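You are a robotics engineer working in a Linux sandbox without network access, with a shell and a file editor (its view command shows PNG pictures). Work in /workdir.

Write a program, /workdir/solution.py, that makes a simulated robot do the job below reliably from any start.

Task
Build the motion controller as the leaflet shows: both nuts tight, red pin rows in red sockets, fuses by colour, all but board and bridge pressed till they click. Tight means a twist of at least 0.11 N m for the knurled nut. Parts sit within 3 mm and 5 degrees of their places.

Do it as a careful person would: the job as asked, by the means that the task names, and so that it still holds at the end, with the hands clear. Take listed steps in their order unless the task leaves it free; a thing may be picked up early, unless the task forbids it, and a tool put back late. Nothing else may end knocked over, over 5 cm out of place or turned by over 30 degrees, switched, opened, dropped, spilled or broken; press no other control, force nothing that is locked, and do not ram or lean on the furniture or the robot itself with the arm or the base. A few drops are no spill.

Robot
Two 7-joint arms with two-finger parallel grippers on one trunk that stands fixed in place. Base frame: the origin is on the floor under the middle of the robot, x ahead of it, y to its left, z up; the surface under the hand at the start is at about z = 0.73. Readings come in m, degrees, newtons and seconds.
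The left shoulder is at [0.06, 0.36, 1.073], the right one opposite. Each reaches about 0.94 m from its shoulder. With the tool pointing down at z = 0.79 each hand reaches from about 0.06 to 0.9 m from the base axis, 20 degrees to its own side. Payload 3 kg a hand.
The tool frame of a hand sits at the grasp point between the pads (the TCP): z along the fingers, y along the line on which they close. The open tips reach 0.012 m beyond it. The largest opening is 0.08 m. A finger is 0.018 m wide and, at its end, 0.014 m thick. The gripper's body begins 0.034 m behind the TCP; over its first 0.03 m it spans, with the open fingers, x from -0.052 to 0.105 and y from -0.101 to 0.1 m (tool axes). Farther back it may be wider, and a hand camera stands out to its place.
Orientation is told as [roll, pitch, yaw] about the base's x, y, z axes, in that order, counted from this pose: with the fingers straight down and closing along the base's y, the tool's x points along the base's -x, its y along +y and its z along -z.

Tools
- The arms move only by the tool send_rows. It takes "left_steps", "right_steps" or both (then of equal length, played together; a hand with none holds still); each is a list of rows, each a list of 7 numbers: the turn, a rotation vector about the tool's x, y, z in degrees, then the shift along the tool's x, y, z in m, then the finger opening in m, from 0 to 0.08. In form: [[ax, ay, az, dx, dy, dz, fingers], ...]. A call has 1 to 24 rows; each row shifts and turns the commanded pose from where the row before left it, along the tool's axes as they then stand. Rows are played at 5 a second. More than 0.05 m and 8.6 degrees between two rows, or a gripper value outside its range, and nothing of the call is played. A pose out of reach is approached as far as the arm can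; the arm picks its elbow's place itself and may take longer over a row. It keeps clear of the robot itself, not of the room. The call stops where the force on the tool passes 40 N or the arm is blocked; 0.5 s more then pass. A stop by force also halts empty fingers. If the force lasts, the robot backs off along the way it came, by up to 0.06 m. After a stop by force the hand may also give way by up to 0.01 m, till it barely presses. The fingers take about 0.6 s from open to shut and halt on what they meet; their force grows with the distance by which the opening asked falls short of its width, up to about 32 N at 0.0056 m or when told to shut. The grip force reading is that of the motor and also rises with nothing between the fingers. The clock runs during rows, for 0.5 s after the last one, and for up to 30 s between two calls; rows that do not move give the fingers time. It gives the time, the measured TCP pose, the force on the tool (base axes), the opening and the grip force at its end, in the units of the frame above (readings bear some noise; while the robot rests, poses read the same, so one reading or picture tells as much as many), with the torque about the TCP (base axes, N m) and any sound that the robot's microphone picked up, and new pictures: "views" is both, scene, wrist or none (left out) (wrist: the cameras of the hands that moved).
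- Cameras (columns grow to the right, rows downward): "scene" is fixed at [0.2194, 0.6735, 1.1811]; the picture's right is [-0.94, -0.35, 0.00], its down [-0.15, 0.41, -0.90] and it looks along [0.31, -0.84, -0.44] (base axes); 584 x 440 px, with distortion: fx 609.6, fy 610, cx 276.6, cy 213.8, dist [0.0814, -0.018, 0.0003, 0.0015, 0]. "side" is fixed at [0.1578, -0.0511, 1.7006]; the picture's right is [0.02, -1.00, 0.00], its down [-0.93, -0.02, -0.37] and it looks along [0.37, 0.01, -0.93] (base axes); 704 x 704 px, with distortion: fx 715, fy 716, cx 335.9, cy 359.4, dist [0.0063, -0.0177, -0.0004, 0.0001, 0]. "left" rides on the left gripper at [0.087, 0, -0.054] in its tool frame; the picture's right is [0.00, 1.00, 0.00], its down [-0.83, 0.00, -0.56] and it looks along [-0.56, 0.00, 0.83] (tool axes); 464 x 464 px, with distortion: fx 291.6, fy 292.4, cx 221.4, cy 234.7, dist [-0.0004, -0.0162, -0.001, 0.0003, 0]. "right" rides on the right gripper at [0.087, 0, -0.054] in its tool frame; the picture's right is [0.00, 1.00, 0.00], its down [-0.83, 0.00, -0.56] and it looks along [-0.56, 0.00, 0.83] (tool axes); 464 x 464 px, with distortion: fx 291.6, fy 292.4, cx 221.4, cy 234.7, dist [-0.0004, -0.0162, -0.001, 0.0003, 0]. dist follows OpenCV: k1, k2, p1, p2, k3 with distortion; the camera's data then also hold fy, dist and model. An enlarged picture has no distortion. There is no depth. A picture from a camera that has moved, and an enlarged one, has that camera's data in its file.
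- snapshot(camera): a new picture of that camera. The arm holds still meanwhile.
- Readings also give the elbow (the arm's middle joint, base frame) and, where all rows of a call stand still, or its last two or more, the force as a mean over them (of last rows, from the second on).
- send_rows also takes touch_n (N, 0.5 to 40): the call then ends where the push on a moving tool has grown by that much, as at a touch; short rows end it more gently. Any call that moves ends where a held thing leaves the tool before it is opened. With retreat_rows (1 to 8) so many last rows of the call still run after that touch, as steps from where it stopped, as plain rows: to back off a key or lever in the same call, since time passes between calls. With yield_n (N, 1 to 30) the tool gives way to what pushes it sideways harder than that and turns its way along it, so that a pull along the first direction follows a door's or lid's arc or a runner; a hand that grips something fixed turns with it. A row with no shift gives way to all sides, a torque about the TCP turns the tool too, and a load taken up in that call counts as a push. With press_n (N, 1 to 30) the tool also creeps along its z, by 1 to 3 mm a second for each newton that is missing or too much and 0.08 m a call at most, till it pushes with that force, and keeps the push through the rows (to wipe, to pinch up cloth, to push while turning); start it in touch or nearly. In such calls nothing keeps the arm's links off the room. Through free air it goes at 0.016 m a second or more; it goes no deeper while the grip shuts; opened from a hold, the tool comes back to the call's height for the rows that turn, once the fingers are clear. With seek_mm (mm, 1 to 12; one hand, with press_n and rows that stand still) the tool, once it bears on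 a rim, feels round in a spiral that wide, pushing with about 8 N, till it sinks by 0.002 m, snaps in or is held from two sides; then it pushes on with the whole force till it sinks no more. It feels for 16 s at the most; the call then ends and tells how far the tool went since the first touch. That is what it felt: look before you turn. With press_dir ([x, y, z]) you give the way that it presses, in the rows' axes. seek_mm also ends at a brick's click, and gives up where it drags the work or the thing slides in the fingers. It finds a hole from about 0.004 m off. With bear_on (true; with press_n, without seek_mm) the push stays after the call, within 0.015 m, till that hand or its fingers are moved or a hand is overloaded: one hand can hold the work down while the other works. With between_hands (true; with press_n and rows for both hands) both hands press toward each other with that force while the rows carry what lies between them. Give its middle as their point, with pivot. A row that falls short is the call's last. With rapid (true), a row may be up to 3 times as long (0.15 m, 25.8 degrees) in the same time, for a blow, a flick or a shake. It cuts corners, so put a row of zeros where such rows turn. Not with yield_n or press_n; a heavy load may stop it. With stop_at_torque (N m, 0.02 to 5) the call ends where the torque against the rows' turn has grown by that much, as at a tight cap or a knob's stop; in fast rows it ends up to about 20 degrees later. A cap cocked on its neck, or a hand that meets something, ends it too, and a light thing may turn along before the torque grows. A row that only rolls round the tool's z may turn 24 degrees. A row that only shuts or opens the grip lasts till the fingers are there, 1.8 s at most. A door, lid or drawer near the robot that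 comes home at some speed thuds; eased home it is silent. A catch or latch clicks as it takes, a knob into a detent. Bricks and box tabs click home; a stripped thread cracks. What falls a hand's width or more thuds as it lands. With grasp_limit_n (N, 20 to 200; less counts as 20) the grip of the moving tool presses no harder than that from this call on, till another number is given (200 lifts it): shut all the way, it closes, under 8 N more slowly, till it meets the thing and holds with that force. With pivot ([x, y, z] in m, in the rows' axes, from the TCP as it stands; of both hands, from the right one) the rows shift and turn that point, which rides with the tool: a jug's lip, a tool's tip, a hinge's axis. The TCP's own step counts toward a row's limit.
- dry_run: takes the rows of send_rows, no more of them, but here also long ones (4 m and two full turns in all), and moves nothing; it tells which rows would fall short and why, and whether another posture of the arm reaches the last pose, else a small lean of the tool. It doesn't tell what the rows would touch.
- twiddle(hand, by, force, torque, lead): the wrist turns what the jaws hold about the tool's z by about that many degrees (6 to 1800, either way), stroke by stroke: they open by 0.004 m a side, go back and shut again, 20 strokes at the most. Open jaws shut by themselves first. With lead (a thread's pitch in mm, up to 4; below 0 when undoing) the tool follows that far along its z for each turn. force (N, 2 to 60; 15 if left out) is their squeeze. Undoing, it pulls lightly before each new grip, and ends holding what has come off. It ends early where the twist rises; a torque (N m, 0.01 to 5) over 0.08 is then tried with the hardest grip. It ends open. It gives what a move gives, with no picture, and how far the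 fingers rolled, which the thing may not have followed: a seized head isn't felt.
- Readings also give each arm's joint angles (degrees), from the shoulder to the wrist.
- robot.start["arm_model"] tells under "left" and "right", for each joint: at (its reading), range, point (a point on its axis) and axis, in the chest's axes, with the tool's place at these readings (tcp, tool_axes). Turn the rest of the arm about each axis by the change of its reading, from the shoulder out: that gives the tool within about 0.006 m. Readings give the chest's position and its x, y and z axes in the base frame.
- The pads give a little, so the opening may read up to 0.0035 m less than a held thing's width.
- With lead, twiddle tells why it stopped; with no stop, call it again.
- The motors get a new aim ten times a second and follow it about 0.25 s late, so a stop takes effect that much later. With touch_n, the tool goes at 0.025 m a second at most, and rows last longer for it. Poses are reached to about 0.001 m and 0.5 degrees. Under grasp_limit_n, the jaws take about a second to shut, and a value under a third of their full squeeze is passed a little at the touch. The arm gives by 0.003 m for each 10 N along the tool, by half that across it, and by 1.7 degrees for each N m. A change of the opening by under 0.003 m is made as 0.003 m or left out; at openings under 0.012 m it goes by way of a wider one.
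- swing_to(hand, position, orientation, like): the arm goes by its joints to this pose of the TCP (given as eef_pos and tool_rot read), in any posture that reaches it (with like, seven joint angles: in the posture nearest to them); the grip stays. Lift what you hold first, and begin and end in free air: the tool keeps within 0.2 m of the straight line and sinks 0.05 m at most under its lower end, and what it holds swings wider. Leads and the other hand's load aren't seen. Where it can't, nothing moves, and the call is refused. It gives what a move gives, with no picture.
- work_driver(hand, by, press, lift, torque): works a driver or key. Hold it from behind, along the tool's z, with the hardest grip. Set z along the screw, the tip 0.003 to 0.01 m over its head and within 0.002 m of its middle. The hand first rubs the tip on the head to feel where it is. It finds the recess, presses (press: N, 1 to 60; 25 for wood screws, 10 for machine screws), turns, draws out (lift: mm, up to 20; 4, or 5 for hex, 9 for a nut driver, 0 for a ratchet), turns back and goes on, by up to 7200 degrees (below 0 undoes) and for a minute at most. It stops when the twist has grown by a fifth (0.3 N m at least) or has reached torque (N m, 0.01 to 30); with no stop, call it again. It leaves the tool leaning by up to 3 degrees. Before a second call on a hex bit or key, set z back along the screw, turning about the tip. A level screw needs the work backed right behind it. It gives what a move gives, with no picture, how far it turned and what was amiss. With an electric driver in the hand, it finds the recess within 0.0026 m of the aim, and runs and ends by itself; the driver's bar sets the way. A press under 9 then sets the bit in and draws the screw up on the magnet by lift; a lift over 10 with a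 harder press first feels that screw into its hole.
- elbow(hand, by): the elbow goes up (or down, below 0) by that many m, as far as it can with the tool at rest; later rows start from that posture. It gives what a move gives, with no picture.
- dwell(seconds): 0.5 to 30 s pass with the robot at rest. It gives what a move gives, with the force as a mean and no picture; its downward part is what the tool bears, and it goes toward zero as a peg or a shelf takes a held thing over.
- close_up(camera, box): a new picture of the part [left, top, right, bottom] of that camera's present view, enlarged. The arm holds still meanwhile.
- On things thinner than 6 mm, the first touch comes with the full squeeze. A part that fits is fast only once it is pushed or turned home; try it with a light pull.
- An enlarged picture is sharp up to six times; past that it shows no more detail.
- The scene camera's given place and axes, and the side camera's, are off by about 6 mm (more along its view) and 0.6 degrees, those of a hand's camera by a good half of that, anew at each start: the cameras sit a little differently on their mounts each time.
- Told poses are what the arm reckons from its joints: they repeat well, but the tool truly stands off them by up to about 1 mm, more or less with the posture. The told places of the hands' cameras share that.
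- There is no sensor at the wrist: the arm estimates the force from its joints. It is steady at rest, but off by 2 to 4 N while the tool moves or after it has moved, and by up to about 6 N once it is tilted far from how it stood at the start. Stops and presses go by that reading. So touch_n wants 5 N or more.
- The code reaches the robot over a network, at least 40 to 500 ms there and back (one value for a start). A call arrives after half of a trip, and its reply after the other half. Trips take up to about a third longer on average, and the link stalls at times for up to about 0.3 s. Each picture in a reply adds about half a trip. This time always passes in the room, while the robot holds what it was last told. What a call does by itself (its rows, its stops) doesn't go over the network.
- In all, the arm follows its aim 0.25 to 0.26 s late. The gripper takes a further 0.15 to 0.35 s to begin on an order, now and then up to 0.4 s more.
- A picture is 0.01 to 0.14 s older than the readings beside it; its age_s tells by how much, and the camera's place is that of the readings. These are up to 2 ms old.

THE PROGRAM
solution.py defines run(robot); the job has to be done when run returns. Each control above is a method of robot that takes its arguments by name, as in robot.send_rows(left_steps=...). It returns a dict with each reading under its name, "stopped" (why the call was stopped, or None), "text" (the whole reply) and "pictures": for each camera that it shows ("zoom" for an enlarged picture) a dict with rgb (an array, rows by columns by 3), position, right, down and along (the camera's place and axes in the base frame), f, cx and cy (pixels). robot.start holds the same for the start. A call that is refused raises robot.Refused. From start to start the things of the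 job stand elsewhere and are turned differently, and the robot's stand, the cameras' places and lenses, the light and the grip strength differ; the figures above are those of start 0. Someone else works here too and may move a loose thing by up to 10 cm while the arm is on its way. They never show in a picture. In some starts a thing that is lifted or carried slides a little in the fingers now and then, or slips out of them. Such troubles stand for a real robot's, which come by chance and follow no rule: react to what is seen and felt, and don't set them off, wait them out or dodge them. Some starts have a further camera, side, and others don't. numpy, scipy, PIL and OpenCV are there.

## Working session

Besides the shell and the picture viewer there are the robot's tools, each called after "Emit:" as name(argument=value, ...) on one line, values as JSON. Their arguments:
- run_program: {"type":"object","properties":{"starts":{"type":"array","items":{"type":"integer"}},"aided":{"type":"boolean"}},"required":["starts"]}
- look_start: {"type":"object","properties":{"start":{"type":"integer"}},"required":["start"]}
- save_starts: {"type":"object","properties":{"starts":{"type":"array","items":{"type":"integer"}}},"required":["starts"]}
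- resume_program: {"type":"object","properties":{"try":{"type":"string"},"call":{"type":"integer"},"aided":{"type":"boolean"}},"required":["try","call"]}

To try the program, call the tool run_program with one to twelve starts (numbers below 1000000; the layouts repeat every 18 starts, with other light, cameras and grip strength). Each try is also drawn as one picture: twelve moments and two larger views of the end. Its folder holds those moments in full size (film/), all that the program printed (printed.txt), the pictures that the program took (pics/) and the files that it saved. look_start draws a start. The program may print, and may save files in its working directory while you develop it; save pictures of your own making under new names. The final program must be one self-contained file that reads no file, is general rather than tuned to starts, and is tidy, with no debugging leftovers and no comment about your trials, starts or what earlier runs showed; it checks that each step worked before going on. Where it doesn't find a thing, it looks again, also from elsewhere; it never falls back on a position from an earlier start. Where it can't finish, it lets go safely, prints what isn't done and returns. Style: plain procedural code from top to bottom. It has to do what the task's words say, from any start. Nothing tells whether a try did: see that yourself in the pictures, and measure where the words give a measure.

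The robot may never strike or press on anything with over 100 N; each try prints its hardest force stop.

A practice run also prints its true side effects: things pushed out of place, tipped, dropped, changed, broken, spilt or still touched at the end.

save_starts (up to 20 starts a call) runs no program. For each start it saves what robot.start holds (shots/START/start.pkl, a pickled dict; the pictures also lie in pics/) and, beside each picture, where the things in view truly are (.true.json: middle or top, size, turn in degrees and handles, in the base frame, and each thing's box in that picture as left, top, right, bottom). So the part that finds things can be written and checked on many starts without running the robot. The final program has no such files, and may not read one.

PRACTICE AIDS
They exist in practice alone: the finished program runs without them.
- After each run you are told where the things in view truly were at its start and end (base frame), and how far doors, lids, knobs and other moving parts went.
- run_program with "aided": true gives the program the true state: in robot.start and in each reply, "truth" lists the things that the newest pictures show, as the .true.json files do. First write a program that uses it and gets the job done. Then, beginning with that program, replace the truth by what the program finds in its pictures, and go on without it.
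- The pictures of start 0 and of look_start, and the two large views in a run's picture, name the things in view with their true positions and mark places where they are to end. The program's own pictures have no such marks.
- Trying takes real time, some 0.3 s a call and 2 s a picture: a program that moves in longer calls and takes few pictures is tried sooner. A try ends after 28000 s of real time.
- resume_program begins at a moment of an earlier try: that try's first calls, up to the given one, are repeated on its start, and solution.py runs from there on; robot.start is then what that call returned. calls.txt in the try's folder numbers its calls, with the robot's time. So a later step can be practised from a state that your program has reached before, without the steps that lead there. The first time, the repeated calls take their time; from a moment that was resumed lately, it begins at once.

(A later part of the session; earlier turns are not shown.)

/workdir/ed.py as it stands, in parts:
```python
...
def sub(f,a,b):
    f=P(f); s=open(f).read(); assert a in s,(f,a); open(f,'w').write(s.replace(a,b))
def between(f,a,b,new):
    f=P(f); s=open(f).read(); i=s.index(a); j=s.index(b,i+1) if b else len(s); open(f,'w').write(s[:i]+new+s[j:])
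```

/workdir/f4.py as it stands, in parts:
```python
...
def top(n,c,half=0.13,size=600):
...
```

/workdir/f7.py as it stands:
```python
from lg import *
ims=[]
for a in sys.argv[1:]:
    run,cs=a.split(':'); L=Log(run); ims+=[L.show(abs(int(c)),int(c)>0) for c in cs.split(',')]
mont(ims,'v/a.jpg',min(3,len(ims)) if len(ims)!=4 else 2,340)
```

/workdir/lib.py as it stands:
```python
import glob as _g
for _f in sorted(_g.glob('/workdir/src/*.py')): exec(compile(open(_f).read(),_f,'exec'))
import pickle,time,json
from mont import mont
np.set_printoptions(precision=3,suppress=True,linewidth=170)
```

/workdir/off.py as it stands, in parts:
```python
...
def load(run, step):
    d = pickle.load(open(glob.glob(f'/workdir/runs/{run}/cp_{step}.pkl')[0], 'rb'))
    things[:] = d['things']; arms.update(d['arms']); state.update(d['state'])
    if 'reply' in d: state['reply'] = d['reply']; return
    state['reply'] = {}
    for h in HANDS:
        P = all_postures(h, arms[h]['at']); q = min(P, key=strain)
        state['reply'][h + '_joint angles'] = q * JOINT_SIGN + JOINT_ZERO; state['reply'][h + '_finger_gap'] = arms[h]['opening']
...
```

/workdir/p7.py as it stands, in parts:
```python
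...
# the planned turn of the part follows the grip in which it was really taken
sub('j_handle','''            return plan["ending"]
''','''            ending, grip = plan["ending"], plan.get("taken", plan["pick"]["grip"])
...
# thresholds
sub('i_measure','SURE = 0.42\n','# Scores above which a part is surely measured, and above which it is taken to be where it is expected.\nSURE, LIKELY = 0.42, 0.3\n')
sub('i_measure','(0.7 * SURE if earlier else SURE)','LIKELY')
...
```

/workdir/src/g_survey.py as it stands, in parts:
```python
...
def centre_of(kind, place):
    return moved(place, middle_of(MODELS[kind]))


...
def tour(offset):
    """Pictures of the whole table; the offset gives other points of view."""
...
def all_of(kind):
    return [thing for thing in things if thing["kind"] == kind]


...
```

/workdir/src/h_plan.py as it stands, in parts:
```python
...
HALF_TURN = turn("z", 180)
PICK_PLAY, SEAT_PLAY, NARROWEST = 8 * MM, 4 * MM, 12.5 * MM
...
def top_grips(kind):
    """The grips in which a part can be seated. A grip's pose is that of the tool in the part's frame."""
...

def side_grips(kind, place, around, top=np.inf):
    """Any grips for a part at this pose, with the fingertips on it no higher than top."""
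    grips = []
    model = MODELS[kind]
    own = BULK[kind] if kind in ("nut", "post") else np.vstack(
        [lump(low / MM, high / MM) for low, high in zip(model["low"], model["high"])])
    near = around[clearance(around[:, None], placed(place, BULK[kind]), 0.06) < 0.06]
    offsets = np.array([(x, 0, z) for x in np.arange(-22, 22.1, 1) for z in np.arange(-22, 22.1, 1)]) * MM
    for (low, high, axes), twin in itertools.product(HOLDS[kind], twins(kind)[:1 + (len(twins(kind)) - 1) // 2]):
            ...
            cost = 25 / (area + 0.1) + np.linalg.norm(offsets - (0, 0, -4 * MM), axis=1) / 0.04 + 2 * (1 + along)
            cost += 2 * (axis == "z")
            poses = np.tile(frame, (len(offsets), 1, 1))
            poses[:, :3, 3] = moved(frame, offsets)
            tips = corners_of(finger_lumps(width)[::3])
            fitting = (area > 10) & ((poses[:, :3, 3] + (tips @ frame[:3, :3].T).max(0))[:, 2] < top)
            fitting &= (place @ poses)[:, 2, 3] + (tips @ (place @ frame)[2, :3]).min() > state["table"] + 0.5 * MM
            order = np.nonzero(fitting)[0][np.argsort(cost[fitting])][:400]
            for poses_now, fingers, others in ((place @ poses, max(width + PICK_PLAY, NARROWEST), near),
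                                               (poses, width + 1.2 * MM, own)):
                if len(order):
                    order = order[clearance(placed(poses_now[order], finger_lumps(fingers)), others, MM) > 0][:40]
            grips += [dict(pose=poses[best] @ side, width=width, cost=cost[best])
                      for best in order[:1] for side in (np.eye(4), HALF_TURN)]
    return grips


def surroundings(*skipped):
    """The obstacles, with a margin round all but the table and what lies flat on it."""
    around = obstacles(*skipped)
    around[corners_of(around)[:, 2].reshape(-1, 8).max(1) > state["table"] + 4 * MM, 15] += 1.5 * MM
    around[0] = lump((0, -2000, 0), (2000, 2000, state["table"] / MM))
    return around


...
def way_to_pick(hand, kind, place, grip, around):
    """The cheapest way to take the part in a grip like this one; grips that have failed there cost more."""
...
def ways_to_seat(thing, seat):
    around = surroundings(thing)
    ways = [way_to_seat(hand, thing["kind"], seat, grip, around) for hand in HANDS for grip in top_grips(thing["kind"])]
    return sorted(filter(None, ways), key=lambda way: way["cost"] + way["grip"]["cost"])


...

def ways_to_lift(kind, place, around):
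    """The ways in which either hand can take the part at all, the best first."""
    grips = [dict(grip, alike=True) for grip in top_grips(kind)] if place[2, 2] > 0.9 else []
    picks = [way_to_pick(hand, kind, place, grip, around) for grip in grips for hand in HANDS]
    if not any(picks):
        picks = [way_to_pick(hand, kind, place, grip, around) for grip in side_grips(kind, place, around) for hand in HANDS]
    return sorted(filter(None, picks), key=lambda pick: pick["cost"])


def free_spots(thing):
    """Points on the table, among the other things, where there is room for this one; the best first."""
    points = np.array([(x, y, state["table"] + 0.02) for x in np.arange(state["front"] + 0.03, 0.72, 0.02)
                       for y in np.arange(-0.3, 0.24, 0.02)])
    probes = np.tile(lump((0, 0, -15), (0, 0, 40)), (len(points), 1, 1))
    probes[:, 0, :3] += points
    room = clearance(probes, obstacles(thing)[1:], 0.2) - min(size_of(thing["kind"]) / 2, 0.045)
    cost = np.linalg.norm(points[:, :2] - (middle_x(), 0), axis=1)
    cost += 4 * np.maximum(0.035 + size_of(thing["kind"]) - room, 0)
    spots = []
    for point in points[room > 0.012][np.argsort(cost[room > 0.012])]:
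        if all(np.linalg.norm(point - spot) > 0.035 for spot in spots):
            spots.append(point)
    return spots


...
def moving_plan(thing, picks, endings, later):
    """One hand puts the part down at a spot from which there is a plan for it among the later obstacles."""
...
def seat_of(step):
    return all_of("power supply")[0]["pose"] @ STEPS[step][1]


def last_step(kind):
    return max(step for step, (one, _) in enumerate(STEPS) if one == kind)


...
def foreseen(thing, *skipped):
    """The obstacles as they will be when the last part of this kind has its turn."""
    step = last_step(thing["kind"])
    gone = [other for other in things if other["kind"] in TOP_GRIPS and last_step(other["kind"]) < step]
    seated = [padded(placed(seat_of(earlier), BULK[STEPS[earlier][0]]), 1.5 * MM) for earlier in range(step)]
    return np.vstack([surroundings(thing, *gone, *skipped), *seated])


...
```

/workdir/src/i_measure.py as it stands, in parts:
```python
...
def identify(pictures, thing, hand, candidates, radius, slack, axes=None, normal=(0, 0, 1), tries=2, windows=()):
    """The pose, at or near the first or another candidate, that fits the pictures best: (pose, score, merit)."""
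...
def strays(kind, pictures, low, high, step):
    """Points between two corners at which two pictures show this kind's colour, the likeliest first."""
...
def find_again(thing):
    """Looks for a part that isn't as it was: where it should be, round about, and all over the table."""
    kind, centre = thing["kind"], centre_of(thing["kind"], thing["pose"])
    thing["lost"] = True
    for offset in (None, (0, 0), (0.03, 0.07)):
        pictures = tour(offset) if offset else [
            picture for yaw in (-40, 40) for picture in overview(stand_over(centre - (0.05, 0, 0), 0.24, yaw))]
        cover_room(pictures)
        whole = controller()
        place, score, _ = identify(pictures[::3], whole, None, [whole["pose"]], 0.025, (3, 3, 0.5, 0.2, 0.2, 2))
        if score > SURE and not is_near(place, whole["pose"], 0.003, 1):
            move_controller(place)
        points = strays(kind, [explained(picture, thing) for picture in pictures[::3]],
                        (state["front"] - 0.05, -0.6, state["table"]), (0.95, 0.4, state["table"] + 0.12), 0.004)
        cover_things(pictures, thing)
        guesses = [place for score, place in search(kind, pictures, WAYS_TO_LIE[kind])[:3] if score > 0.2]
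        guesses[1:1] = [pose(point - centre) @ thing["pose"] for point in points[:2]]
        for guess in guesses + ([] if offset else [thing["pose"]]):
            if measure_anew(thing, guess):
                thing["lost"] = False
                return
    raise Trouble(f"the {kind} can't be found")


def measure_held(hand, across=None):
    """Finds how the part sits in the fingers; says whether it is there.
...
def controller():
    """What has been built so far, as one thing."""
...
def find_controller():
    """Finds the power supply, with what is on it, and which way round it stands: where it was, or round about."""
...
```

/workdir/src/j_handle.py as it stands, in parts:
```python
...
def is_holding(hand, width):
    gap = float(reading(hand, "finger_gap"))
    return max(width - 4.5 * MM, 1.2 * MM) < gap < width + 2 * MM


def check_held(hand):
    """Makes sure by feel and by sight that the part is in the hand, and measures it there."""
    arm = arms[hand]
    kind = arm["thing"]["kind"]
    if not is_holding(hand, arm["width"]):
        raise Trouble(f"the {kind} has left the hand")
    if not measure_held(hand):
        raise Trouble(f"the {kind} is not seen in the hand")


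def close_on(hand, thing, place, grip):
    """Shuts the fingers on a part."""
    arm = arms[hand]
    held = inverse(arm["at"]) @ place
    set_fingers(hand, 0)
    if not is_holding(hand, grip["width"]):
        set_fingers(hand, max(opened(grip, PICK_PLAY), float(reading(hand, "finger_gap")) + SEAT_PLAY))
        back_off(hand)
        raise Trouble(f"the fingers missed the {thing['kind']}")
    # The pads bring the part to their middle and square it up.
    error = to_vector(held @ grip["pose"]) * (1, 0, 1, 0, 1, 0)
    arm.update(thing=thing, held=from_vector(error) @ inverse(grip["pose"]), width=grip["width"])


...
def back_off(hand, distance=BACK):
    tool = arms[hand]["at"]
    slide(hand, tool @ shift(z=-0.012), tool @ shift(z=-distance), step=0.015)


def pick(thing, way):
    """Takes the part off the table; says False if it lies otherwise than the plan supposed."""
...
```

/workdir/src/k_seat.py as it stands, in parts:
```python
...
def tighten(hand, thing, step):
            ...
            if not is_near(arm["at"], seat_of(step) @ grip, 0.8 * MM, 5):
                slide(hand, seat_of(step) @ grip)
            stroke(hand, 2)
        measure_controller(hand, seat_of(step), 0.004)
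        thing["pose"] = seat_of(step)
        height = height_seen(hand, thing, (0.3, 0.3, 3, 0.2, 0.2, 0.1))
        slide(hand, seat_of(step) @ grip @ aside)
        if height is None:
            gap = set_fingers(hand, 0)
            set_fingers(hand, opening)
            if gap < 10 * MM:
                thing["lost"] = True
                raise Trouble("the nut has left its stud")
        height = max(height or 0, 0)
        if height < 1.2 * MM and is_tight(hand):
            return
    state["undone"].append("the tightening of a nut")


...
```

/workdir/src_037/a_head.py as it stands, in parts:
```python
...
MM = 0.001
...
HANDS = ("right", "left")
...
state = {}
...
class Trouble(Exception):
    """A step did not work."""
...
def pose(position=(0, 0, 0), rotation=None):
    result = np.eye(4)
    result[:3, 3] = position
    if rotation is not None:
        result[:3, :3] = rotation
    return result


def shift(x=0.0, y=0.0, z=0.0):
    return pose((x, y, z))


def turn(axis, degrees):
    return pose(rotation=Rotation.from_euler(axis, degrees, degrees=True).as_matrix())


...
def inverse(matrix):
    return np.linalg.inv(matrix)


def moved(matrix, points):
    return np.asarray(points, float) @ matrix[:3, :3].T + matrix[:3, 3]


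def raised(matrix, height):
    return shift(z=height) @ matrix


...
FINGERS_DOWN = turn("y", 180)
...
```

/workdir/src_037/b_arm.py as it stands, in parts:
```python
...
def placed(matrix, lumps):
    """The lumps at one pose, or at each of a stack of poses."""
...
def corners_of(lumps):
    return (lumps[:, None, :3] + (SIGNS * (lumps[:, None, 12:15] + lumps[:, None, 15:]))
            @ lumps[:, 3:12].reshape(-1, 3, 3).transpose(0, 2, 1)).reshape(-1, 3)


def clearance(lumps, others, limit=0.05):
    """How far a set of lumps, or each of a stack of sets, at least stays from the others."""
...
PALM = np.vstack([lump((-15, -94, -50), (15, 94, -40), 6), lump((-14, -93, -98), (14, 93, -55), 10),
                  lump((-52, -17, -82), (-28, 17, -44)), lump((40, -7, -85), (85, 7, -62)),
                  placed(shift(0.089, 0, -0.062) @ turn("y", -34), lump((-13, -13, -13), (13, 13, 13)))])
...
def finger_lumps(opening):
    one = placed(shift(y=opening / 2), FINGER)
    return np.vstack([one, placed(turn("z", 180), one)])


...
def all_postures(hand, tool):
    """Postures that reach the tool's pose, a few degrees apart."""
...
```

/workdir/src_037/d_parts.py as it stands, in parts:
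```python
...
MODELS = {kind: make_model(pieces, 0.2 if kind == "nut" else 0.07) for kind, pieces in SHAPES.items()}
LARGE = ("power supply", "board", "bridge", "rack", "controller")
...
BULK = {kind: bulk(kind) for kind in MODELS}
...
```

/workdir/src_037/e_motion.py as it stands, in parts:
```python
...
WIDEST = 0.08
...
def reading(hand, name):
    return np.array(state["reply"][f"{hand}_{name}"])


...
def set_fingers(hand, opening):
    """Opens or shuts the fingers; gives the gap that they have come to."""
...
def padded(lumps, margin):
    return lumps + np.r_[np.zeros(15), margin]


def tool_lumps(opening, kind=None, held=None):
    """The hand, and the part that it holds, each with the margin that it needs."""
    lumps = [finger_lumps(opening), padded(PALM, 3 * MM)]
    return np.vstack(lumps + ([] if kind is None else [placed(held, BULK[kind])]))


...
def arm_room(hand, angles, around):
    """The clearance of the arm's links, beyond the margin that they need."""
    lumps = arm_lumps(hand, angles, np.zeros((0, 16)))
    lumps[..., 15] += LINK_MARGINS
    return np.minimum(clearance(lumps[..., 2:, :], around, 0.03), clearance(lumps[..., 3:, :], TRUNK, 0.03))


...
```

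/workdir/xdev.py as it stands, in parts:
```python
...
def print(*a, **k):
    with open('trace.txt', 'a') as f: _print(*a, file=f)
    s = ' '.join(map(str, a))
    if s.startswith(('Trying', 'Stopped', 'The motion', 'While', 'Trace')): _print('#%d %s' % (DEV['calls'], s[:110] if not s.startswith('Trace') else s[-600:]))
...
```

```bash
cd /workdir; awk '/CHECKPOINT 9 /{f=1} f' runs/038_start4/trace.txt | grep -v "measure_anew \(right\|left\)" | head -60 | cut -c1-200
```

```text
CHECKPOINT 9 call 419 time 722.5
#419 t=722 cpu=74 relocate red fuse at [0.6098, -0.4269, 0.7323] up 0.03
#419 t=722 cpu=78 pick red fuse at [0.6098, -0.4269, 0.7323] up 0.03 right cost 4.7 w 19.5
  #422 measure_loose right [-1.   0.3  0.9  0.  -0.2 -0.2] 0.76
  #424 measure_loose right [ 0.1  0.1 -0.  -0.  -0.3 -0.3] 0.75
#428 TROUBLE in pick: the fingers missed the red fuse
#428 TROUBLE in relocate: the fingers missed the red fuse
Trying again: the fingers missed the red fuse.
CHECKPOINT r428 call 428 time 736.6
#428 t=737 cpu=78 find_again red fuse at [0.6099, -0.4256, 0.7327] up 0.04
  #441 find_again None [ 0.3 -0.8 -0.1  0.   0.   0.1] 0.73
#441 t=750 cpu=79 measure_anew red fuse at [0.6099, -0.4256, 0.7327] up 0.04
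#447 t=758 cpu=81 relocate red fuse at [0.6109, -0.4287, 0.7344] up 0.06
#447 t=758 cpu=85 pick red fuse at [0.6109, -0.4287, 0.7344] up 0.06 right cost 6.8 w 19.5
  #450 measure_loose right [ 0.4 -0.  -0.7 -0.1 -1.2  0. ] 0.75
  #452 measure_loose right [ 0.   0.1 -0.  -0.1  0.  -0. ] 0.15
#453 t=768 cpu=85 find_again red fuse at [0.6117, -0.429, 0.7343] up 0.05
  #464 find_again None [ 0.5 -0.6 -0.1  0.   0.   0.2] 0.75
#464 t=778 cpu=86 measure_anew red fuse at [0.6117, -0.429, 0.7343] up 0.05
#470 TROUBLE in relocate: the red fuse can't be moved
Trying again: the red fuse can't be moved.
CHECKPOINT r470 call 470 time 787.8
#470 t=788 cpu=89 find_again red fuse at [0.6369, -0.507, 0.7336] up 0.05
  #480 find_again None [ 19.1 -15.8   0.1   0.    0.   -0.2] 0.55
#480 t=798 cpu=91 measure_anew red fuse at [0.6369, -0.507, 0.7336] up 0.05
#486 t=808 cpu=92 relocate red fuse at [0.6365, -0.5068, 0.7339] up 0.05
#486 TROUBLE in relocate: the red fuse can't be moved
Trying again: the red fuse can't be moved.
CHECKPOINT r486 call 486 time 807.6
#486 t=808 cpu=95 find_again red fuse at [0.6365, -0.5068, 0.7339] up 0.05
  #496 find_again None [-0.5 -0.3  0.   0.   0.  -0.2] 0.55
#496 t=819 cpu=96 measure_anew red fuse at [0.6365, -0.5068, 0.7339] up 0.05
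#502 t=828 cpu=97 relocate red fuse at [0.6363, -0.5068, 0.7342] up 0.05
#502 TROUBLE in relocate: the red fuse can't be moved
Trying again: the red fuse can't be moved.
CHECKPOINT r502 call 502 time 828.4
#502 t=828 cpu=100 find_again red fuse at [0.6363, -0.5068, 0.7342] up 0.05
  #512 find_again None [-0.  -2.7  0.  -0.   0.   0. ] 0.56
#512 t=839 cpu=101 measure_anew red fuse at [0.6363, -0.5068, 0.7342] up 0.05
#518 t=848 cpu=101 relocate red fuse at [0.6365, -0.5067, 0.7339] up 0.05
#518 TROUBLE in relocate: the red fuse can't be moved
Trying again: the red fuse can't be moved.
CHECKPOINT r518 call 518 time 848.3
#518 t=848 cpu=105 find_again red fuse at [0.6365, -0.5067, 0.7339] up 0.05
  #528 find_again None [-0.3  0.  -0.   0.  -0.  -0.1] 0.57
#528 t=859 cpu=106 measure_anew red fuse at [0.6365, -0.5067, 0.7339] up 0.05
#534 t=869 cpu=107 relocate red fuse at [0.6364, -0.5067, 0.734] up 0.05
#534 TROUBLE in relocate: the red fuse can't be moved
Stopped: the red fuse can't be moved.
CHECKPOINT stop call 534 time 868.9
```

```bash
cd /workdir; export OMP_NUM_THREADS=1; cat lg.py; python3 f7.py 038_start0:526,528,544,546 038_start4:422,424,445,450,452
```

```text
from lib import *
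import sys
class Log:
    def __init__(s,run):
        f=glob.glob(f'/workdir/runs/{run}/log.pkl'); assert len(f)==1,f
        d=pickle.load(open(f[0],'rb')); s.shots,s.fits=d['shots'],d['fits']; s.dir=f[0][:-7]
        s.files=sorted(glob.glob(s.dir+'pics/*_zoom.png'),key=lambda g:int(g.split('/')[-1].split('_')[0]))
    def pic(s,i):
        z=s.shots[i]; z=dict(z,rgb=cv2.imdecode(z['rgb'],1) if 'rgb' in z else cv2.imread(s.files[i])[...,::-1].copy()); p=develop(z,z['pose'],z['gains']); p.update(rgb=z['rgb'],gains=z['gains'],call=z['call']); return p
    def id(s,call): return [i for i,z in enumerate(s.shots) if z['call']<=call][-1]
    def others(s,f): return [(MODELS[k] if isinstance(k,str) else finger_pair(k),p) for k,p in f['others']]
    def best(s,call):
        F=[f for f in s.fits if f['call']==call]; return max(F,key=lambda f:f['out'][1]) if F else None
    def show(s,call,draw=True,size=464):
        p=s.pic(s.id(call)); call=p['call']; im=bgr(p); im=cv2.resize(im,(size,size),interpolation=cv2.INTER_CUBIC)
        f=s.best(call) or s.best(call+1)
        if f and draw: overlay(im,p,f.get('model') or MODELS[f['kind']],f['out'][0],s.others(f))
        cv2.putText(im,f"#{call} "+(f"{f['kind']} {f['out'][1]:.2f}" if f else ''),(4,14),0,0.5,(255,255,255)); return im
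import glob
def bgr(p): return np.ascontiguousarray(np.clip((p['rgb']*p['gains'])[...,::-1],0,255).astype(np.uint8))
def overlay(im,p,model,place,others=(),col=(0,255,0)):
    e=visible_edges(p,model,place,list(others),5); k=len(im)/p['size']
    for u in project(p,moved(place,e['points'])): cv2.circle(im,tuple(np.int32(((u+.5)*k-.5)*16)),10,col,-1,cv2.LINE_AA,4)
    return im
if __name__=='__main__':
    L=Log(sys.argv[1]); ims=[L.show(abs(int(c)),int(c)>0) for c in sys.argv[2:]]
    mont(ims,'v/a.jpg',min(3,len(ims)) if len(ims)!=4 else 2,464)
```

View /workdir/v/a.jpg

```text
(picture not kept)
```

```bash
cd /workdir; sed -n '527,533p' runs/038_start0/calls.txt | cut -c1-420; sed -n '423,429p' runs/038_start4/calls.txt | cut -c1-420
```

```text
527 942.1 s send_rows
528 942.2 s close_up
529 943.8 s send_rows
530 944.8 s send_rows
531 946.0 s send_rows
532 947.4 s send_rows
533 948.2 s send_rows
423 731.1 s send_rows
424 731.2 s close_up
425 732.7 s send_rows
426 734.1 s send_rows
427 735.3 s send_rows
428 736.6 s send_rows
429 739.3 s swing_to
```

```bash
cd /workdir; export OMP_NUM_THREADS=1; cat off.py f4.py
```

```text
from lib import *
import sys
np.set_printoptions(precision=3, suppress=True, linewidth=170)
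def load(run, step):
    d = pickle.load(open(glob.glob(f'/workdir/runs/{run}/cp_{step}.pkl')[0], 'rb'))
    things[:] = d['things']; arms.update(d['arms']); state.update(d['state'])
    if 'reply' in d: state['reply'] = d['reply']; return
    state['reply'] = {}
    for h in HANDS:
        P = all_postures(h, arms[h]['at']); q = min(P, key=strain)
        state['reply'][h + '_joint angles'] = q * JOINT_SIGN + JOINT_ZERO; state['reply'][h + '_finger_gap'] = arms[h]['opening']
import glob
from t7 import *
def top(n,c,half=0.13,size=600):
    im=np.full((size,size,3),235,np.uint8); k=size/2/half
    px=lambda P: np.int32(np.c_[size/2-(P[:,1]-c[1])*k,size/2-(P[:,0]-c[0])*k])
    for l in state['room'][1:]:
        C=corners_of(l[None]); cv2.fillConvexPoly(im,cv2.convexHull(px(C)),(190,190,190))
    for t in things:
        m=MODELS[t['kind']]
        for col,P in sorted(SHAPES[t['kind']],key=lambda s:moved(t['pose'],s[1]*MM)[:,2].max()):
            cc=dict(red=(0,0,220),blue=(220,60,0),yellow=(0,200,220),green=(0,160,0),purple=(160,0,160),black=(30,30,30),grey=(150,150,150),navy=(100,30,30),orange=(0,120,250),brass=(0,150,180)).get(col,(100,100,100))
            h=cv2.convexHull(px(moved(t['pose'],P*MM))); cv2.fillConvexPoly(im,h,cc); cv2.polylines(im,[h],True,(255,255,255))
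    cv2.putText(im,f'{n} at {np.round(c,3)} +-{half}',(5,15),0,0.5,(0,0,0)); return im
if __name__=='__main__':
    ims=[]
    for n,kind in ((5,'radio'),(9,'red fuse'),(13,'red fuse')):
        setup(n); t=all_of(kind)[0]; ims.append(top(n,t['pose'][:2,3],size=480)); print(n,t['pose'][:3,3].round(3),t['pose'][2,:3].round(2), 'wall',corners_of(state['wall'])[:,1].max().round(3))
    cv2.imwrite('v/a.jpg',np.hstack(ims))
```

View /workdir/runs/038_start4/film.png

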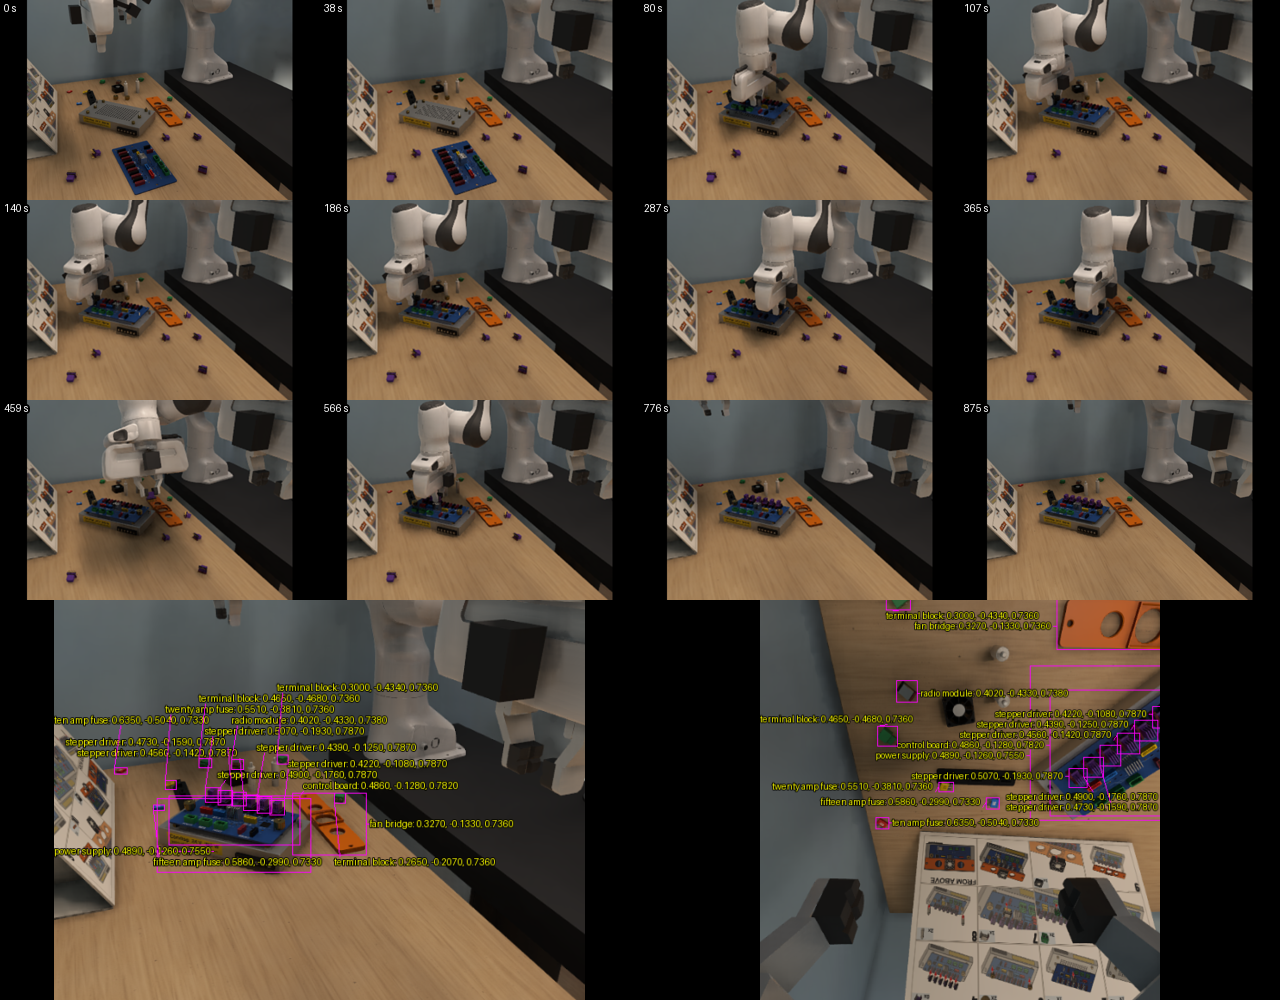

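```bash
cd /workdir; export OMP_NUM_THREADS=1; cat > g1.py <<'E'
from f4 import *
import off
ims=[]
for cp in (9,'stop'):
    off.load('038_start4',cp); t=all_of('red fuse')[0]; ims.append(top(cp,t['pose'][:2,3],0.15,size=480))
    w=state['wall']; print(t['pose'].round(3), clearance(placed(t['pose'],BULK['red fuse']),w,0.3), clearance(placed(t['pose'],BULK['red fuse']),state['leaflets'],0.3))
cv2.imwrite('v/a.jpg',np.hstack(ims))
E
python3 g1.py
```

```text
[[-0.757  0.023 -0.654  0.61 ]
 [-0.654 -0.026  0.756 -0.427]
 [ 0.     0.999  0.035  0.732]
 [ 0.     0.     0.     1.   ]] 0.09789345930024711 0.033735205151719155
[[ 0.658 -0.036 -0.752  0.636]
 [ 0.753  0.033  0.657 -0.507]
 [ 0.001 -0.999  0.049  0.734]
 [ 0.     0.     0.     1.   ]] 0.01768192554979506 0.05379793529210493
```

View /workdir/v/a.jpg

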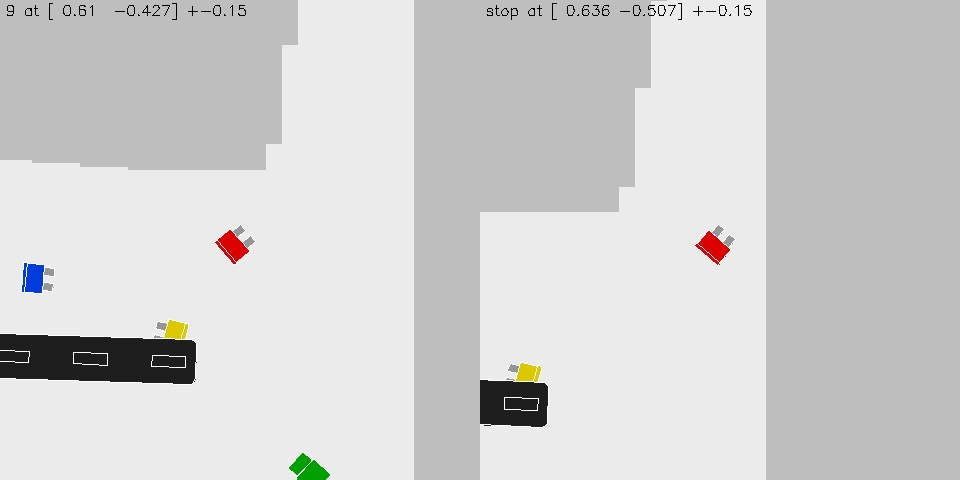

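```bash
cd /workdir; p(){ awk -v a=$2 -v b=$3 '{ if (match($0,/#[0-9]+/)) n=substr($0,RSTART+1,RLENGTH-1)+0 } n>=a && n<=b' runs/$1/trace.txt | grep -v "measure_anew \(right\|left\)\|CHECKPOINT\|Trying" | cut -c1-170; echo; }; p 038_start0 215 282; p 038_start4 170 200; p 038_start6 688 735 | tail -32
```

```text
  #215 measure_held right [-0.1 -0.1  0.  -0.1  0.  -0.1] 0.07
  #215 measure_held right [-5.6  0.1  1.4  0.2 -1.2  0. ] 0.30
  #218 pass_over left [ 0.3 -1.3 -2.8  0.5 -2.6 -0.5] 0.93
  #220 pass_over left [ 0.1 -0.2 -0.1 -0.1 -0.1 -0. ] 0.73
  #222 closed gap 14.1 grip 31.6
  #226 measure_held left [-0.1  0.1 -0.9  0.1 -0.5 -0.2] 0.85
  #226 measure_held left [-0.1  0.1 -0.9  0.1 -0.7 -0.2] 0.85
#226 t=496 cpu=60 enter 4 driver left
  #228 measure_held left [-0.1  0.   0.   0.   0.4  0. ] 0.87
  #228 measure_held left [-0.2  0.   0.   0.   0.7  0. ] 0.86
  #229 measure_controller left [-0.2 -0.1  0.  -0.   0.  -0. ] 0.83
  #231 measure_held left [ 0.  -0.  -0.  -0.2  0.   0. ] 0.52
  #231 measure_held left [-0.1 -0.  -2.3 -0.2 -0.5  0.1] 0.87
#231 t=501 cpu=61 look_across left
  #236 measure_held left [ 0.4 -0.  -0.4  0.1  1.  -0.2] 0.73
  #239 measure_held left [-0.1  0.   0.1 -0.1 -0.   0.1] 0.86
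  #239 measure_held left [-0.3  0.   0.2 -0.1 -0.2  0.1] 0.87
  #240 measure_controller left [ 0.2 -0.1 -0.2 -0.  -0.  -0. ] 0.85
  #242 measure_held left [-0.1  0.   0.1 -0.1 -0.1  0.2] 0.88
  #242 measure_held left [-0.1  0.   0.2 -0.1 -0.3  0.2] 0.89
  #244 measure_controller left [-0.1  0.3  0.3 -0.  -0.   0. ] 0.83
  #246 send_rows STOPPED: stopped in row 6 (left hand): the force on the tool changed by as much as was asked
  #246 height 1.5 off [ 0.3 -0. ] F [-0.1 -0.4  1.5] gap 13.9
  #246 height 1.5 off [ 0.3 -0. ] F [-0.1 -0.4  1.5] gap 13.9
  #247 height 1.3 off [ 0.5 -0.2] F [-1.4 -0.3  8.2] gap 13.9
  #248 height 1.2 off [ 0.3 -0.1] F [-0.8  0.4 13.5] gap 13.9
  #249 {'heard': 'snap'}
#251 t=534 cpu=66 pick driver at [0.4392, 0.1236, 0.7386] up -0.22 left cost 0.7 w 20.4
  #254 measure_loose left [-0.4 -0.1 -1.1  0.6  0.  -0.3] 0.90
  #256 measure_loose left [-0.3 -0.1  0.2 -0.9  0.2 -1.4] 0.63
  #258 closed gap 19.8 grip 32.1
  #259 send_rows STOPPED: stopped in row 7 (left hand): the held thing left the tool
#259 TROUBLE in pick: the driver has left the hand
#260 t=547 cpu=66 find_again driver at [0.4399, 0.1258, 0.736] up 1.00
  #269 find_again None [ 1.9 -0.8 -0.3  0.  -0.  -0. ] 0.50
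#269 t=553 cpu=68 measure_anew driver at [0.4399, 0.1258, 0.736] up 1.00
#275 t=565 cpu=71 pick driver at [0.3313, 0.255, 0.7395] up -0.23 right cost 1.5 w 20.4
  #278 measure_loose right [ 0.3 -0.  -0.  -0.  -0.1 -0. ] 0.84
  #280 measure_loose right [ 0.1 -0.1  0.   0.  -0.1  0. ] 0.79
  #282 closed gap 19.8 grip 32.2

  #170 measure_held left [ 0.4 -0.1 -0.1  1.   0.2  0.1] 0.86
  #170 measure_held left [ 0.4 -0.1 -0.2  1.   0.2  0.1] 0.87
#170 t=383 cpu=41 pass_over left
  #172 measure_held left [ 0.1  0.  -0.1 -0.1 -0.  -0.1] 0.80
  #172 measure_held left [ 0.1  0.  -0.1 -0.1 -0.  -0. ] 0.79
  #175 pass_over right [-0.7  1.   1.7  0.1  0.1  0.2] 0.83
  #177 pass_over right [ 0.5 -0.4 -1.  -0.2  0.9  0. ] 0.46
  #179 closed gap 14.1 grip 37.7
  #183 measure_held right [-0.3  0.1  0.3  0.5 -0.1  0. ] 0.59
  #183 measure_held right [-0.8  0.1  0.9  0.4 -1.6 -0.3] 0.81
#183 t=402 cpu=41 enter 3 driver right
  #184 swing_to STOPPED: stopped (right hand): the held thing left the tool
  #184 {'heard': 'thud'}
#184 TROUBLE in enter: the right arm was stopped on its way: stopped (right hand): the held thing left the tool; the commanded pose is now the measured one
#185 t=405 cpu=41 find_again driver at [0.4995, -0.019, 0.736] up 1.00
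  #194 find_again None [-0.   0.  -0.2 -0.   0.1  0.1] 0.76
#194 t=414 cpu=43 measure_anew driver at [0.4995, -0.019, 0.736] up 1.00
#200 t=424 cpu=47 pick driver at [0.5197, 0.132, 0.739] up -0.23 left cost 0.8 w 20.4

  #688 {'heard': 'snap'}
#690 t=1092 cpu=107 pick block at [0.3709, -0.4642, 0.7365] up -0.00 right cost 2.5 w 17.0
  #692 measure_loose right [-1.   0.5 -0.7 -0.2 -2.2  0.1] 1.00
  #694 measure_loose right [-0.   0.  -0.  -0.1  0.  -0. ] 0.66
  #696 closed gap 16.2 grip 39.0
  #698 measure_held right [-0.   0.5 -0.1  0.1  0.2  0.3] 0.87
  #698 measure_held right [-0.1  0.6 -0.4  0.3  0.2  0.3] 0.91
#698 t=1104 cpu=107 pass_over right
  #703 measure_held right [ 0.3  0.2  0.   0.  -0.6 -0.1] 0.25
  #703 measure_held right [ 0.3 -3.1  0.8  0.9 -0.5 -0.3] 0.84
  #706 pass_over left [-2.3  0.3 -0.3  1.  -0.1 -0.3] 0.95
  #708 pass_over left [-0.1 -0.2 -0.1 -0.4 -0.   0.1] 0.51
  #710 closed gap 11.9 grip 39.1
  #714 measure_held left [ 0.   0.  -0.5  0.5  0.1 -0.1] 0.76
  #714 measure_held left [ 0.1  0.  -0.5  0.5  0.1 -0.1] 0.79
#714 t=1126 cpu=108 enter 13 block left
  #716 measure_held left [ 0.  -0.   0.  -0.  -0.  -0.2] 0.78
  #716 measure_held left [ 0.1 -0.   0.  -0.  -0.  -0.2] 0.77
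  #717 measure_controller left [ 0.2  0.6  0.   0.  -0.1  0.2] 0.71
  #719 measure_held left [-0.   0.  -0.   0.1 -0.1 -0. ] 0.81
  #719 measure_held left [-0.   0.  -0.   0.1 -0.2 -0. ] 0.82
  #721 measure_controller left [ 0.2 -0.4  0.1  0.   0.  -0. ] 0.74
  #723 send_rows STOPPED: stopped in row 7 (left hand): the force on the tool changed by as much as was asked
  #723 height 1.6 off [0.7 0.3] F [ 0.4 -1.   0.3] gap 11.9
  #724 height 1.4 off [0.7 0.2] F [-0.1  0.3  7.6] gap 11.9
  #725 height 1.2 off [0.5 0.5] F [ 1.8 -2.9 13.3] gap 11.9
  #726 {'heard': 'snap'}
#728 t=1145 cpu=109 relocate block at [0.5953, -0.5805, 0.7365] up -0.00
#728 t=1145 cpu=113 pick block at [0.5953, -0.5805, 0.7365] up -0.00 right cost 4.4 w 23.0
  #734 measure_loose right [-1.   0.1  0.5 -0.   0.2  0.2] 0.81
```

```bash
cd /workdir; export OMP_NUM_THREADS=1; cp -r src src_038; cat ed.py; cat > p8.py <<'E'
from ed import *
sub('h_plan','''            for poses_now, fingers, others in ((place @ poses, max(width + PICK_PLAY, NARROWEST), near),
                                               (poses, width + 1.2 * MM, own)):
                if len(order):
                    order = order[clearance(placed(poses_now[order], finger_lumps(fingers)), others, MM) > 0][:40]
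            grips += [dict(pose=poses[best] @ side, width=width, cost=cost[best])
                      for best in order[:1] for side in (np.eye(4), HALF_TURN)]
    return grips
''','''            for poses_now, fingers, others in ((place @ poses, closing_fingers(width, width), near),
                                               (poses, finger_lumps(width + 1.2 * MM), own)):
                if len(order):
                    order = order[clearance(placed(poses_now[order], fingers), others, MM) > 0][:40]
            grips += [dict(pose=poses[best] @ side, width=width, cost=cost[best], rough=axis == "z")
                      for best in order[:1] for side in (np.eye(4), HALF_TURN)]
    return grips


def rough_grips(kind, place, around):
    """Grips that merely straddle a part, however it lies. They do for taking it to a better place."""
    model, grips = MODELS[kind], []
    points = np.stack(np.meshgrid(*np.linspace(model["low"].min(0), model["high"].max(0), 14).T), -1).reshape(-1, 3)
    points = points[np.any([(points @ planes[:, :3].T + planes[:, 3] < 0).all(1) for planes in model["planes"]], 0)]
    near = around[clearance(around[:, None], placed(place, BULK[kind]), 0.15) < 0.15]
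    for yaw, lean, roll in itertools.product(range(0, 180, 15), (0, 20, -20, 40, -40, 55, -55), (0, 20, -20)):
        frame = pose(centre_of(kind, place)) @ turn("z", yaw) @ turn("y", lean) @ turn("x", roll) @ FINGERS_DOWN
        corners = moved(inverse(frame) @ place, model["corners"])
        width, middle = np.ptp(corners[:, 1]), (corners[:, 1].max() + corners[:, 1].min()) / 2
        shallowest = corners[:, 2].min() - 0.012
        offsets = np.array([(x, middle, shallowest + z) for x in np.arange(-12, 13, 2) * MM for z in np.arange(3, 30) * MM])
        local = moved(inverse(frame) @ place, points) - offsets[:, None]
        bite = ((np.abs(local[..., 0]) < 7.5 * MM) & (local[..., 2] < 10.5 * MM) & (local[..., 2] > -6 * MM)).mean(1)
        order = np.argsort(np.abs(offsets[:, 0]) / 0.05 - bite)
        order = order[bite[order] > 0.2]
        poses = np.tile(frame, (len(order), 1, 1))
        poses[:, :3, 3] = moved(frame, offsets[order])
        fingers = closing_fingers(width, width / 2)
        if width + PICK_PLAY < WIDEST and len(order):
            for best in np.nonzero(clearance(placed(poses, fingers), near, MM) > 0)[0][:1]:
                cost = 3 + 0.7 / bite[order[best]] + abs(lean) / 40 + abs(roll) / 10
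                grips += [dict(pose=inverse(place) @ poses[best] @ side, width=width, cost=cost, rough=True)
                          for side in (np.eye(4), HALF_TURN)
                          if clearance(placed(poses[best] @ side, padded(PALM, 3 * MM)), near, MM) > 0]
    return sorted(grips, key=lambda grip: grip["cost"])[:60]
''')
sub('h_plan','''def side_grips(kind,''','''def closing_fingers(width, narrowest):
    """The room that the fingers need to come round something of this width and to close on it."""
    return np.vstack([finger_lumps(max(width + PICK_PLAY, NARROWEST)), finger_lumps(narrowest)[::3]])


def side_grips(kind,''')
between('h_plan','def ways_to_lift(','def free_spots(','''def ways_to_lift(kind, place, around):
    """The ways in which either hand can take the part at all, the best first."""
    picks = []
    for family in (upright_grips, side_grips, rough_grips)[:1 if kind in LARGE else 3]:
        if all(pick["cost"] > 6 for pick in picks):
            picks += filter(None, [way_to_pick(hand, kind, place, grip, around)
                                   for grip in family(kind, place, around) for hand in HANDS])
    return sorted(picks, key=lambda pick: pick["cost"])


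''')
sub('h_plan','''def closing_fingers(''','''def upright_grips(kind, place, _):
    return [dict(grip, alike=True) for grip in top_grips(kind)] if place[2, 2] > 0.9 else []


def closing_fingers(''')
sub('j_handle','''    set_fingers(hand, 0)
    if not is_holding(hand, grip["width"]):
''','''    gap = set_fingers(hand, 0)
    width = min(gap + MM, grip["width"]) if grip.get("rough") else grip["width"]
    if not is_holding(hand, width):
''')
sub('j_handle','''float(reading(hand, "finger_gap")) + SEAT_PLAY))
        back_off''','''gap + SEAT_PLAY))
        back_off''')
sub('j_handle','''inverse(grip["pose"]), width=grip["width"])''','''inverse(grip["pose"]), width=width)''')
sub('j_handle','''def check_held(hand):
    """Makes sure by feel and by sight''','''def check_held(hand, by_sight=True):
    """Makes sure by feel and by sight''')
sub('j_handle','''    if not measure_held(hand):
        raise Trouble(f"the {kind} is not seen in the hand")''','''    if by_sight and not measure_held(hand):
        raise Trouble(f"the {kind} is not seen in the hand")''')
sub('j_handle','''step=0.015)
    check_held(hand)
    return True''','''step=0.015)
    check_held(hand, by_sight=not grip.get("rough"))
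    return True''')
sub('i_measure','''        pictures = tour(offset) if offset else [''','''        if offset == (0, 0):
            find_controller()
        pictures = tour(offset) if offset else [''')
between('i_measure','''        whole = controller()
        place, score, _ = identify(pictures[::3]''','''        points = strays(''','')
E
python3 p8.py; grep -n "def ways_to_lift" -A 12 src/h_plan.py | head -16; cat > g2.py <<'E'
from t7 import *
import off
for run,cp,kind in (('038_start4','stop','red fuse'),('038_start4',9,'red fuse'),('038_start0',11,'yellow fuse')):
    off.load(run,cp); state['tried']=[]; t=all_of(kind)[0]; t0=time.process_time(); A=surroundings(t)
    P=ways_to_lift(kind,t['pose'],A); print(run,cp,len(P),time.process_time()-t0)
    for p in P[:4]:
        T=t['pose']@p['grip']['pose']; print('  ',p['hand'],round(p['cost'],1),p['grip'].get('rough'),round(p['grip']['width']/MM,1),T[:3,1],T[:3,2],corners_of(placed(T,finger_lumps(0.02)))[:,2].min().round(4))
    m=moving_plan(t,P,ways_to_seat(t,seat_of(last_step(kind))),foreseen(t)); print(m and (m['cost'],m['spot'][:3,3],m['pick']['cost']),time.process_time()-t0)
E
python3 g2.py
```

```text
import re,os
def P(f): return f if os.path.exists(f) else f'/workdir/src/{f}.py'
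def sub(f,a,b):
    f=P(f); s=open(f).read(); assert a in s,(f,a); open(f,'w').write(s.replace(a,b))
def between(f,a,b,new):
    f=P(f); s=open(f).read(); i=s.index(a); j=s.index(b,i+1) if b else len(s); open(f,'w').write(s[:i]+new+s[j:])
276:def ways_to_lift(kind, place, around):
277-    """The ways in which either hand can take the part at all, the best first."""
278-    picks = []
279-    for family in (upright_grips, side_grips, rough_grips)[:1 if kind in LARGE else 3]:
280-        if all(pick["cost"] > 6 for pick in picks):
281-            picks += filter(None, [way_to_pick(hand, kind, place, grip, around)
282-                                   for grip in family(kind, place, around) for hand in HANDS])
283-    return sorted(picks, key=lambda pick: pick["cost"])
284-
285-
286-def free_spots(thing):
287-    """Points on the table, among the other things, where there is room for this one; the best first."""
288-    points = np.array([(x, y, state["table"] + 0.02) for x in np.arange(state["front"] + 0.03, 0.72, 0.02)
038_start4 stop 0 2.0953310199999997
None 2.3087899739999997
038_start4 9 1 0.15176389599999984
   right 4.7 True 19.5 [-0.654  0.756  0.035] [-0.023  0.026 -0.999] 0.7306
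(np.float64(15.081878660651718), array([0.423, 0.062, 0.732]), np.float64(4.698195996795163)) 3.348190766
038_start0 11 7 0.6867487380000004
   right 1.3 False 18.4 [-0.021  1.    -0.002] [-0.008 -0.002 -1.   ] 0.7422
   right 1.4 False 18.4 [-0.021  1.    -0.002] [ 0.251  0.003 -0.968] 0.7412
   right 1.5 False 18.4 [-0.021  1.    -0.002] [-0.266 -0.007 -0.964] 0.7411
   right 1.9 False 18.4 [ 0.021 -1.     0.002] [ 0.251  0.003 -0.968] 0.7412
(np.float64(13.855491937889685), array([0.467, 0.057, 0.732]), np.float64(1.4322425114339978)) 4.904160011
```

```bash
cd /workdir; export OMP_NUM_THREADS=1; cat lib.py; python3 - <<'E'
from off import *
load('038_start0','r532'); h,T=state['tried'][-1]; print(T, corners_of(placed(T,finger_lumps(0.02)))[:,2].min(), all_of('rack')[0]['pose'][:3,3], all_of('yellow fuse')[0]['pose'][:3,3])
load('038_start4','stop'); state['tried']=[]; t=all_of('red fuse')[0]; A=surroundings(t); kind=t['kind']
import inspect
src=open('src/h_plan.py').read(); i=src.index('def rough_grips'); exec(src[i:src.index('def surroundings')].replace('[:60]',''))
G=rough_grips(kind,t['pose'],A); print(len(G))
for g in G[:40]:
    T=t['pose']@g['pose']; P=all_postures('right',T)
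    print(round(g['cost'],1),T[:3,1].round(2),T[:3,2].round(2),len(P),len(P) and arm_room('right',P,A).max().round(3), [round(float(clearance(placed(x,tool_lumps(g['width']+PICK_PLAY)),A)),4) for x in (T,T@shift(z=-0.05),raised(T,0.08))])
E
```

```text
import glob as _g
for _f in sorted(_g.glob('/workdir/src/*.py')): exec(compile(open(_f).read(),_f,'exec'))
import pickle,time,json
from mont import mont
np.set_printoptions(precision=3,suppress=True,linewidth=170)
[[-0.968 -0.021  0.251  0.665]
 [-0.021  1.     0.003 -0.327]
 [-0.251 -0.002 -0.968  0.752]
 [ 0.     0.     0.     1.   ]] 0.7382753535130067 [ 0.667 -0.327  0.73 ] [ 0.666 -0.327  0.743]
0
```

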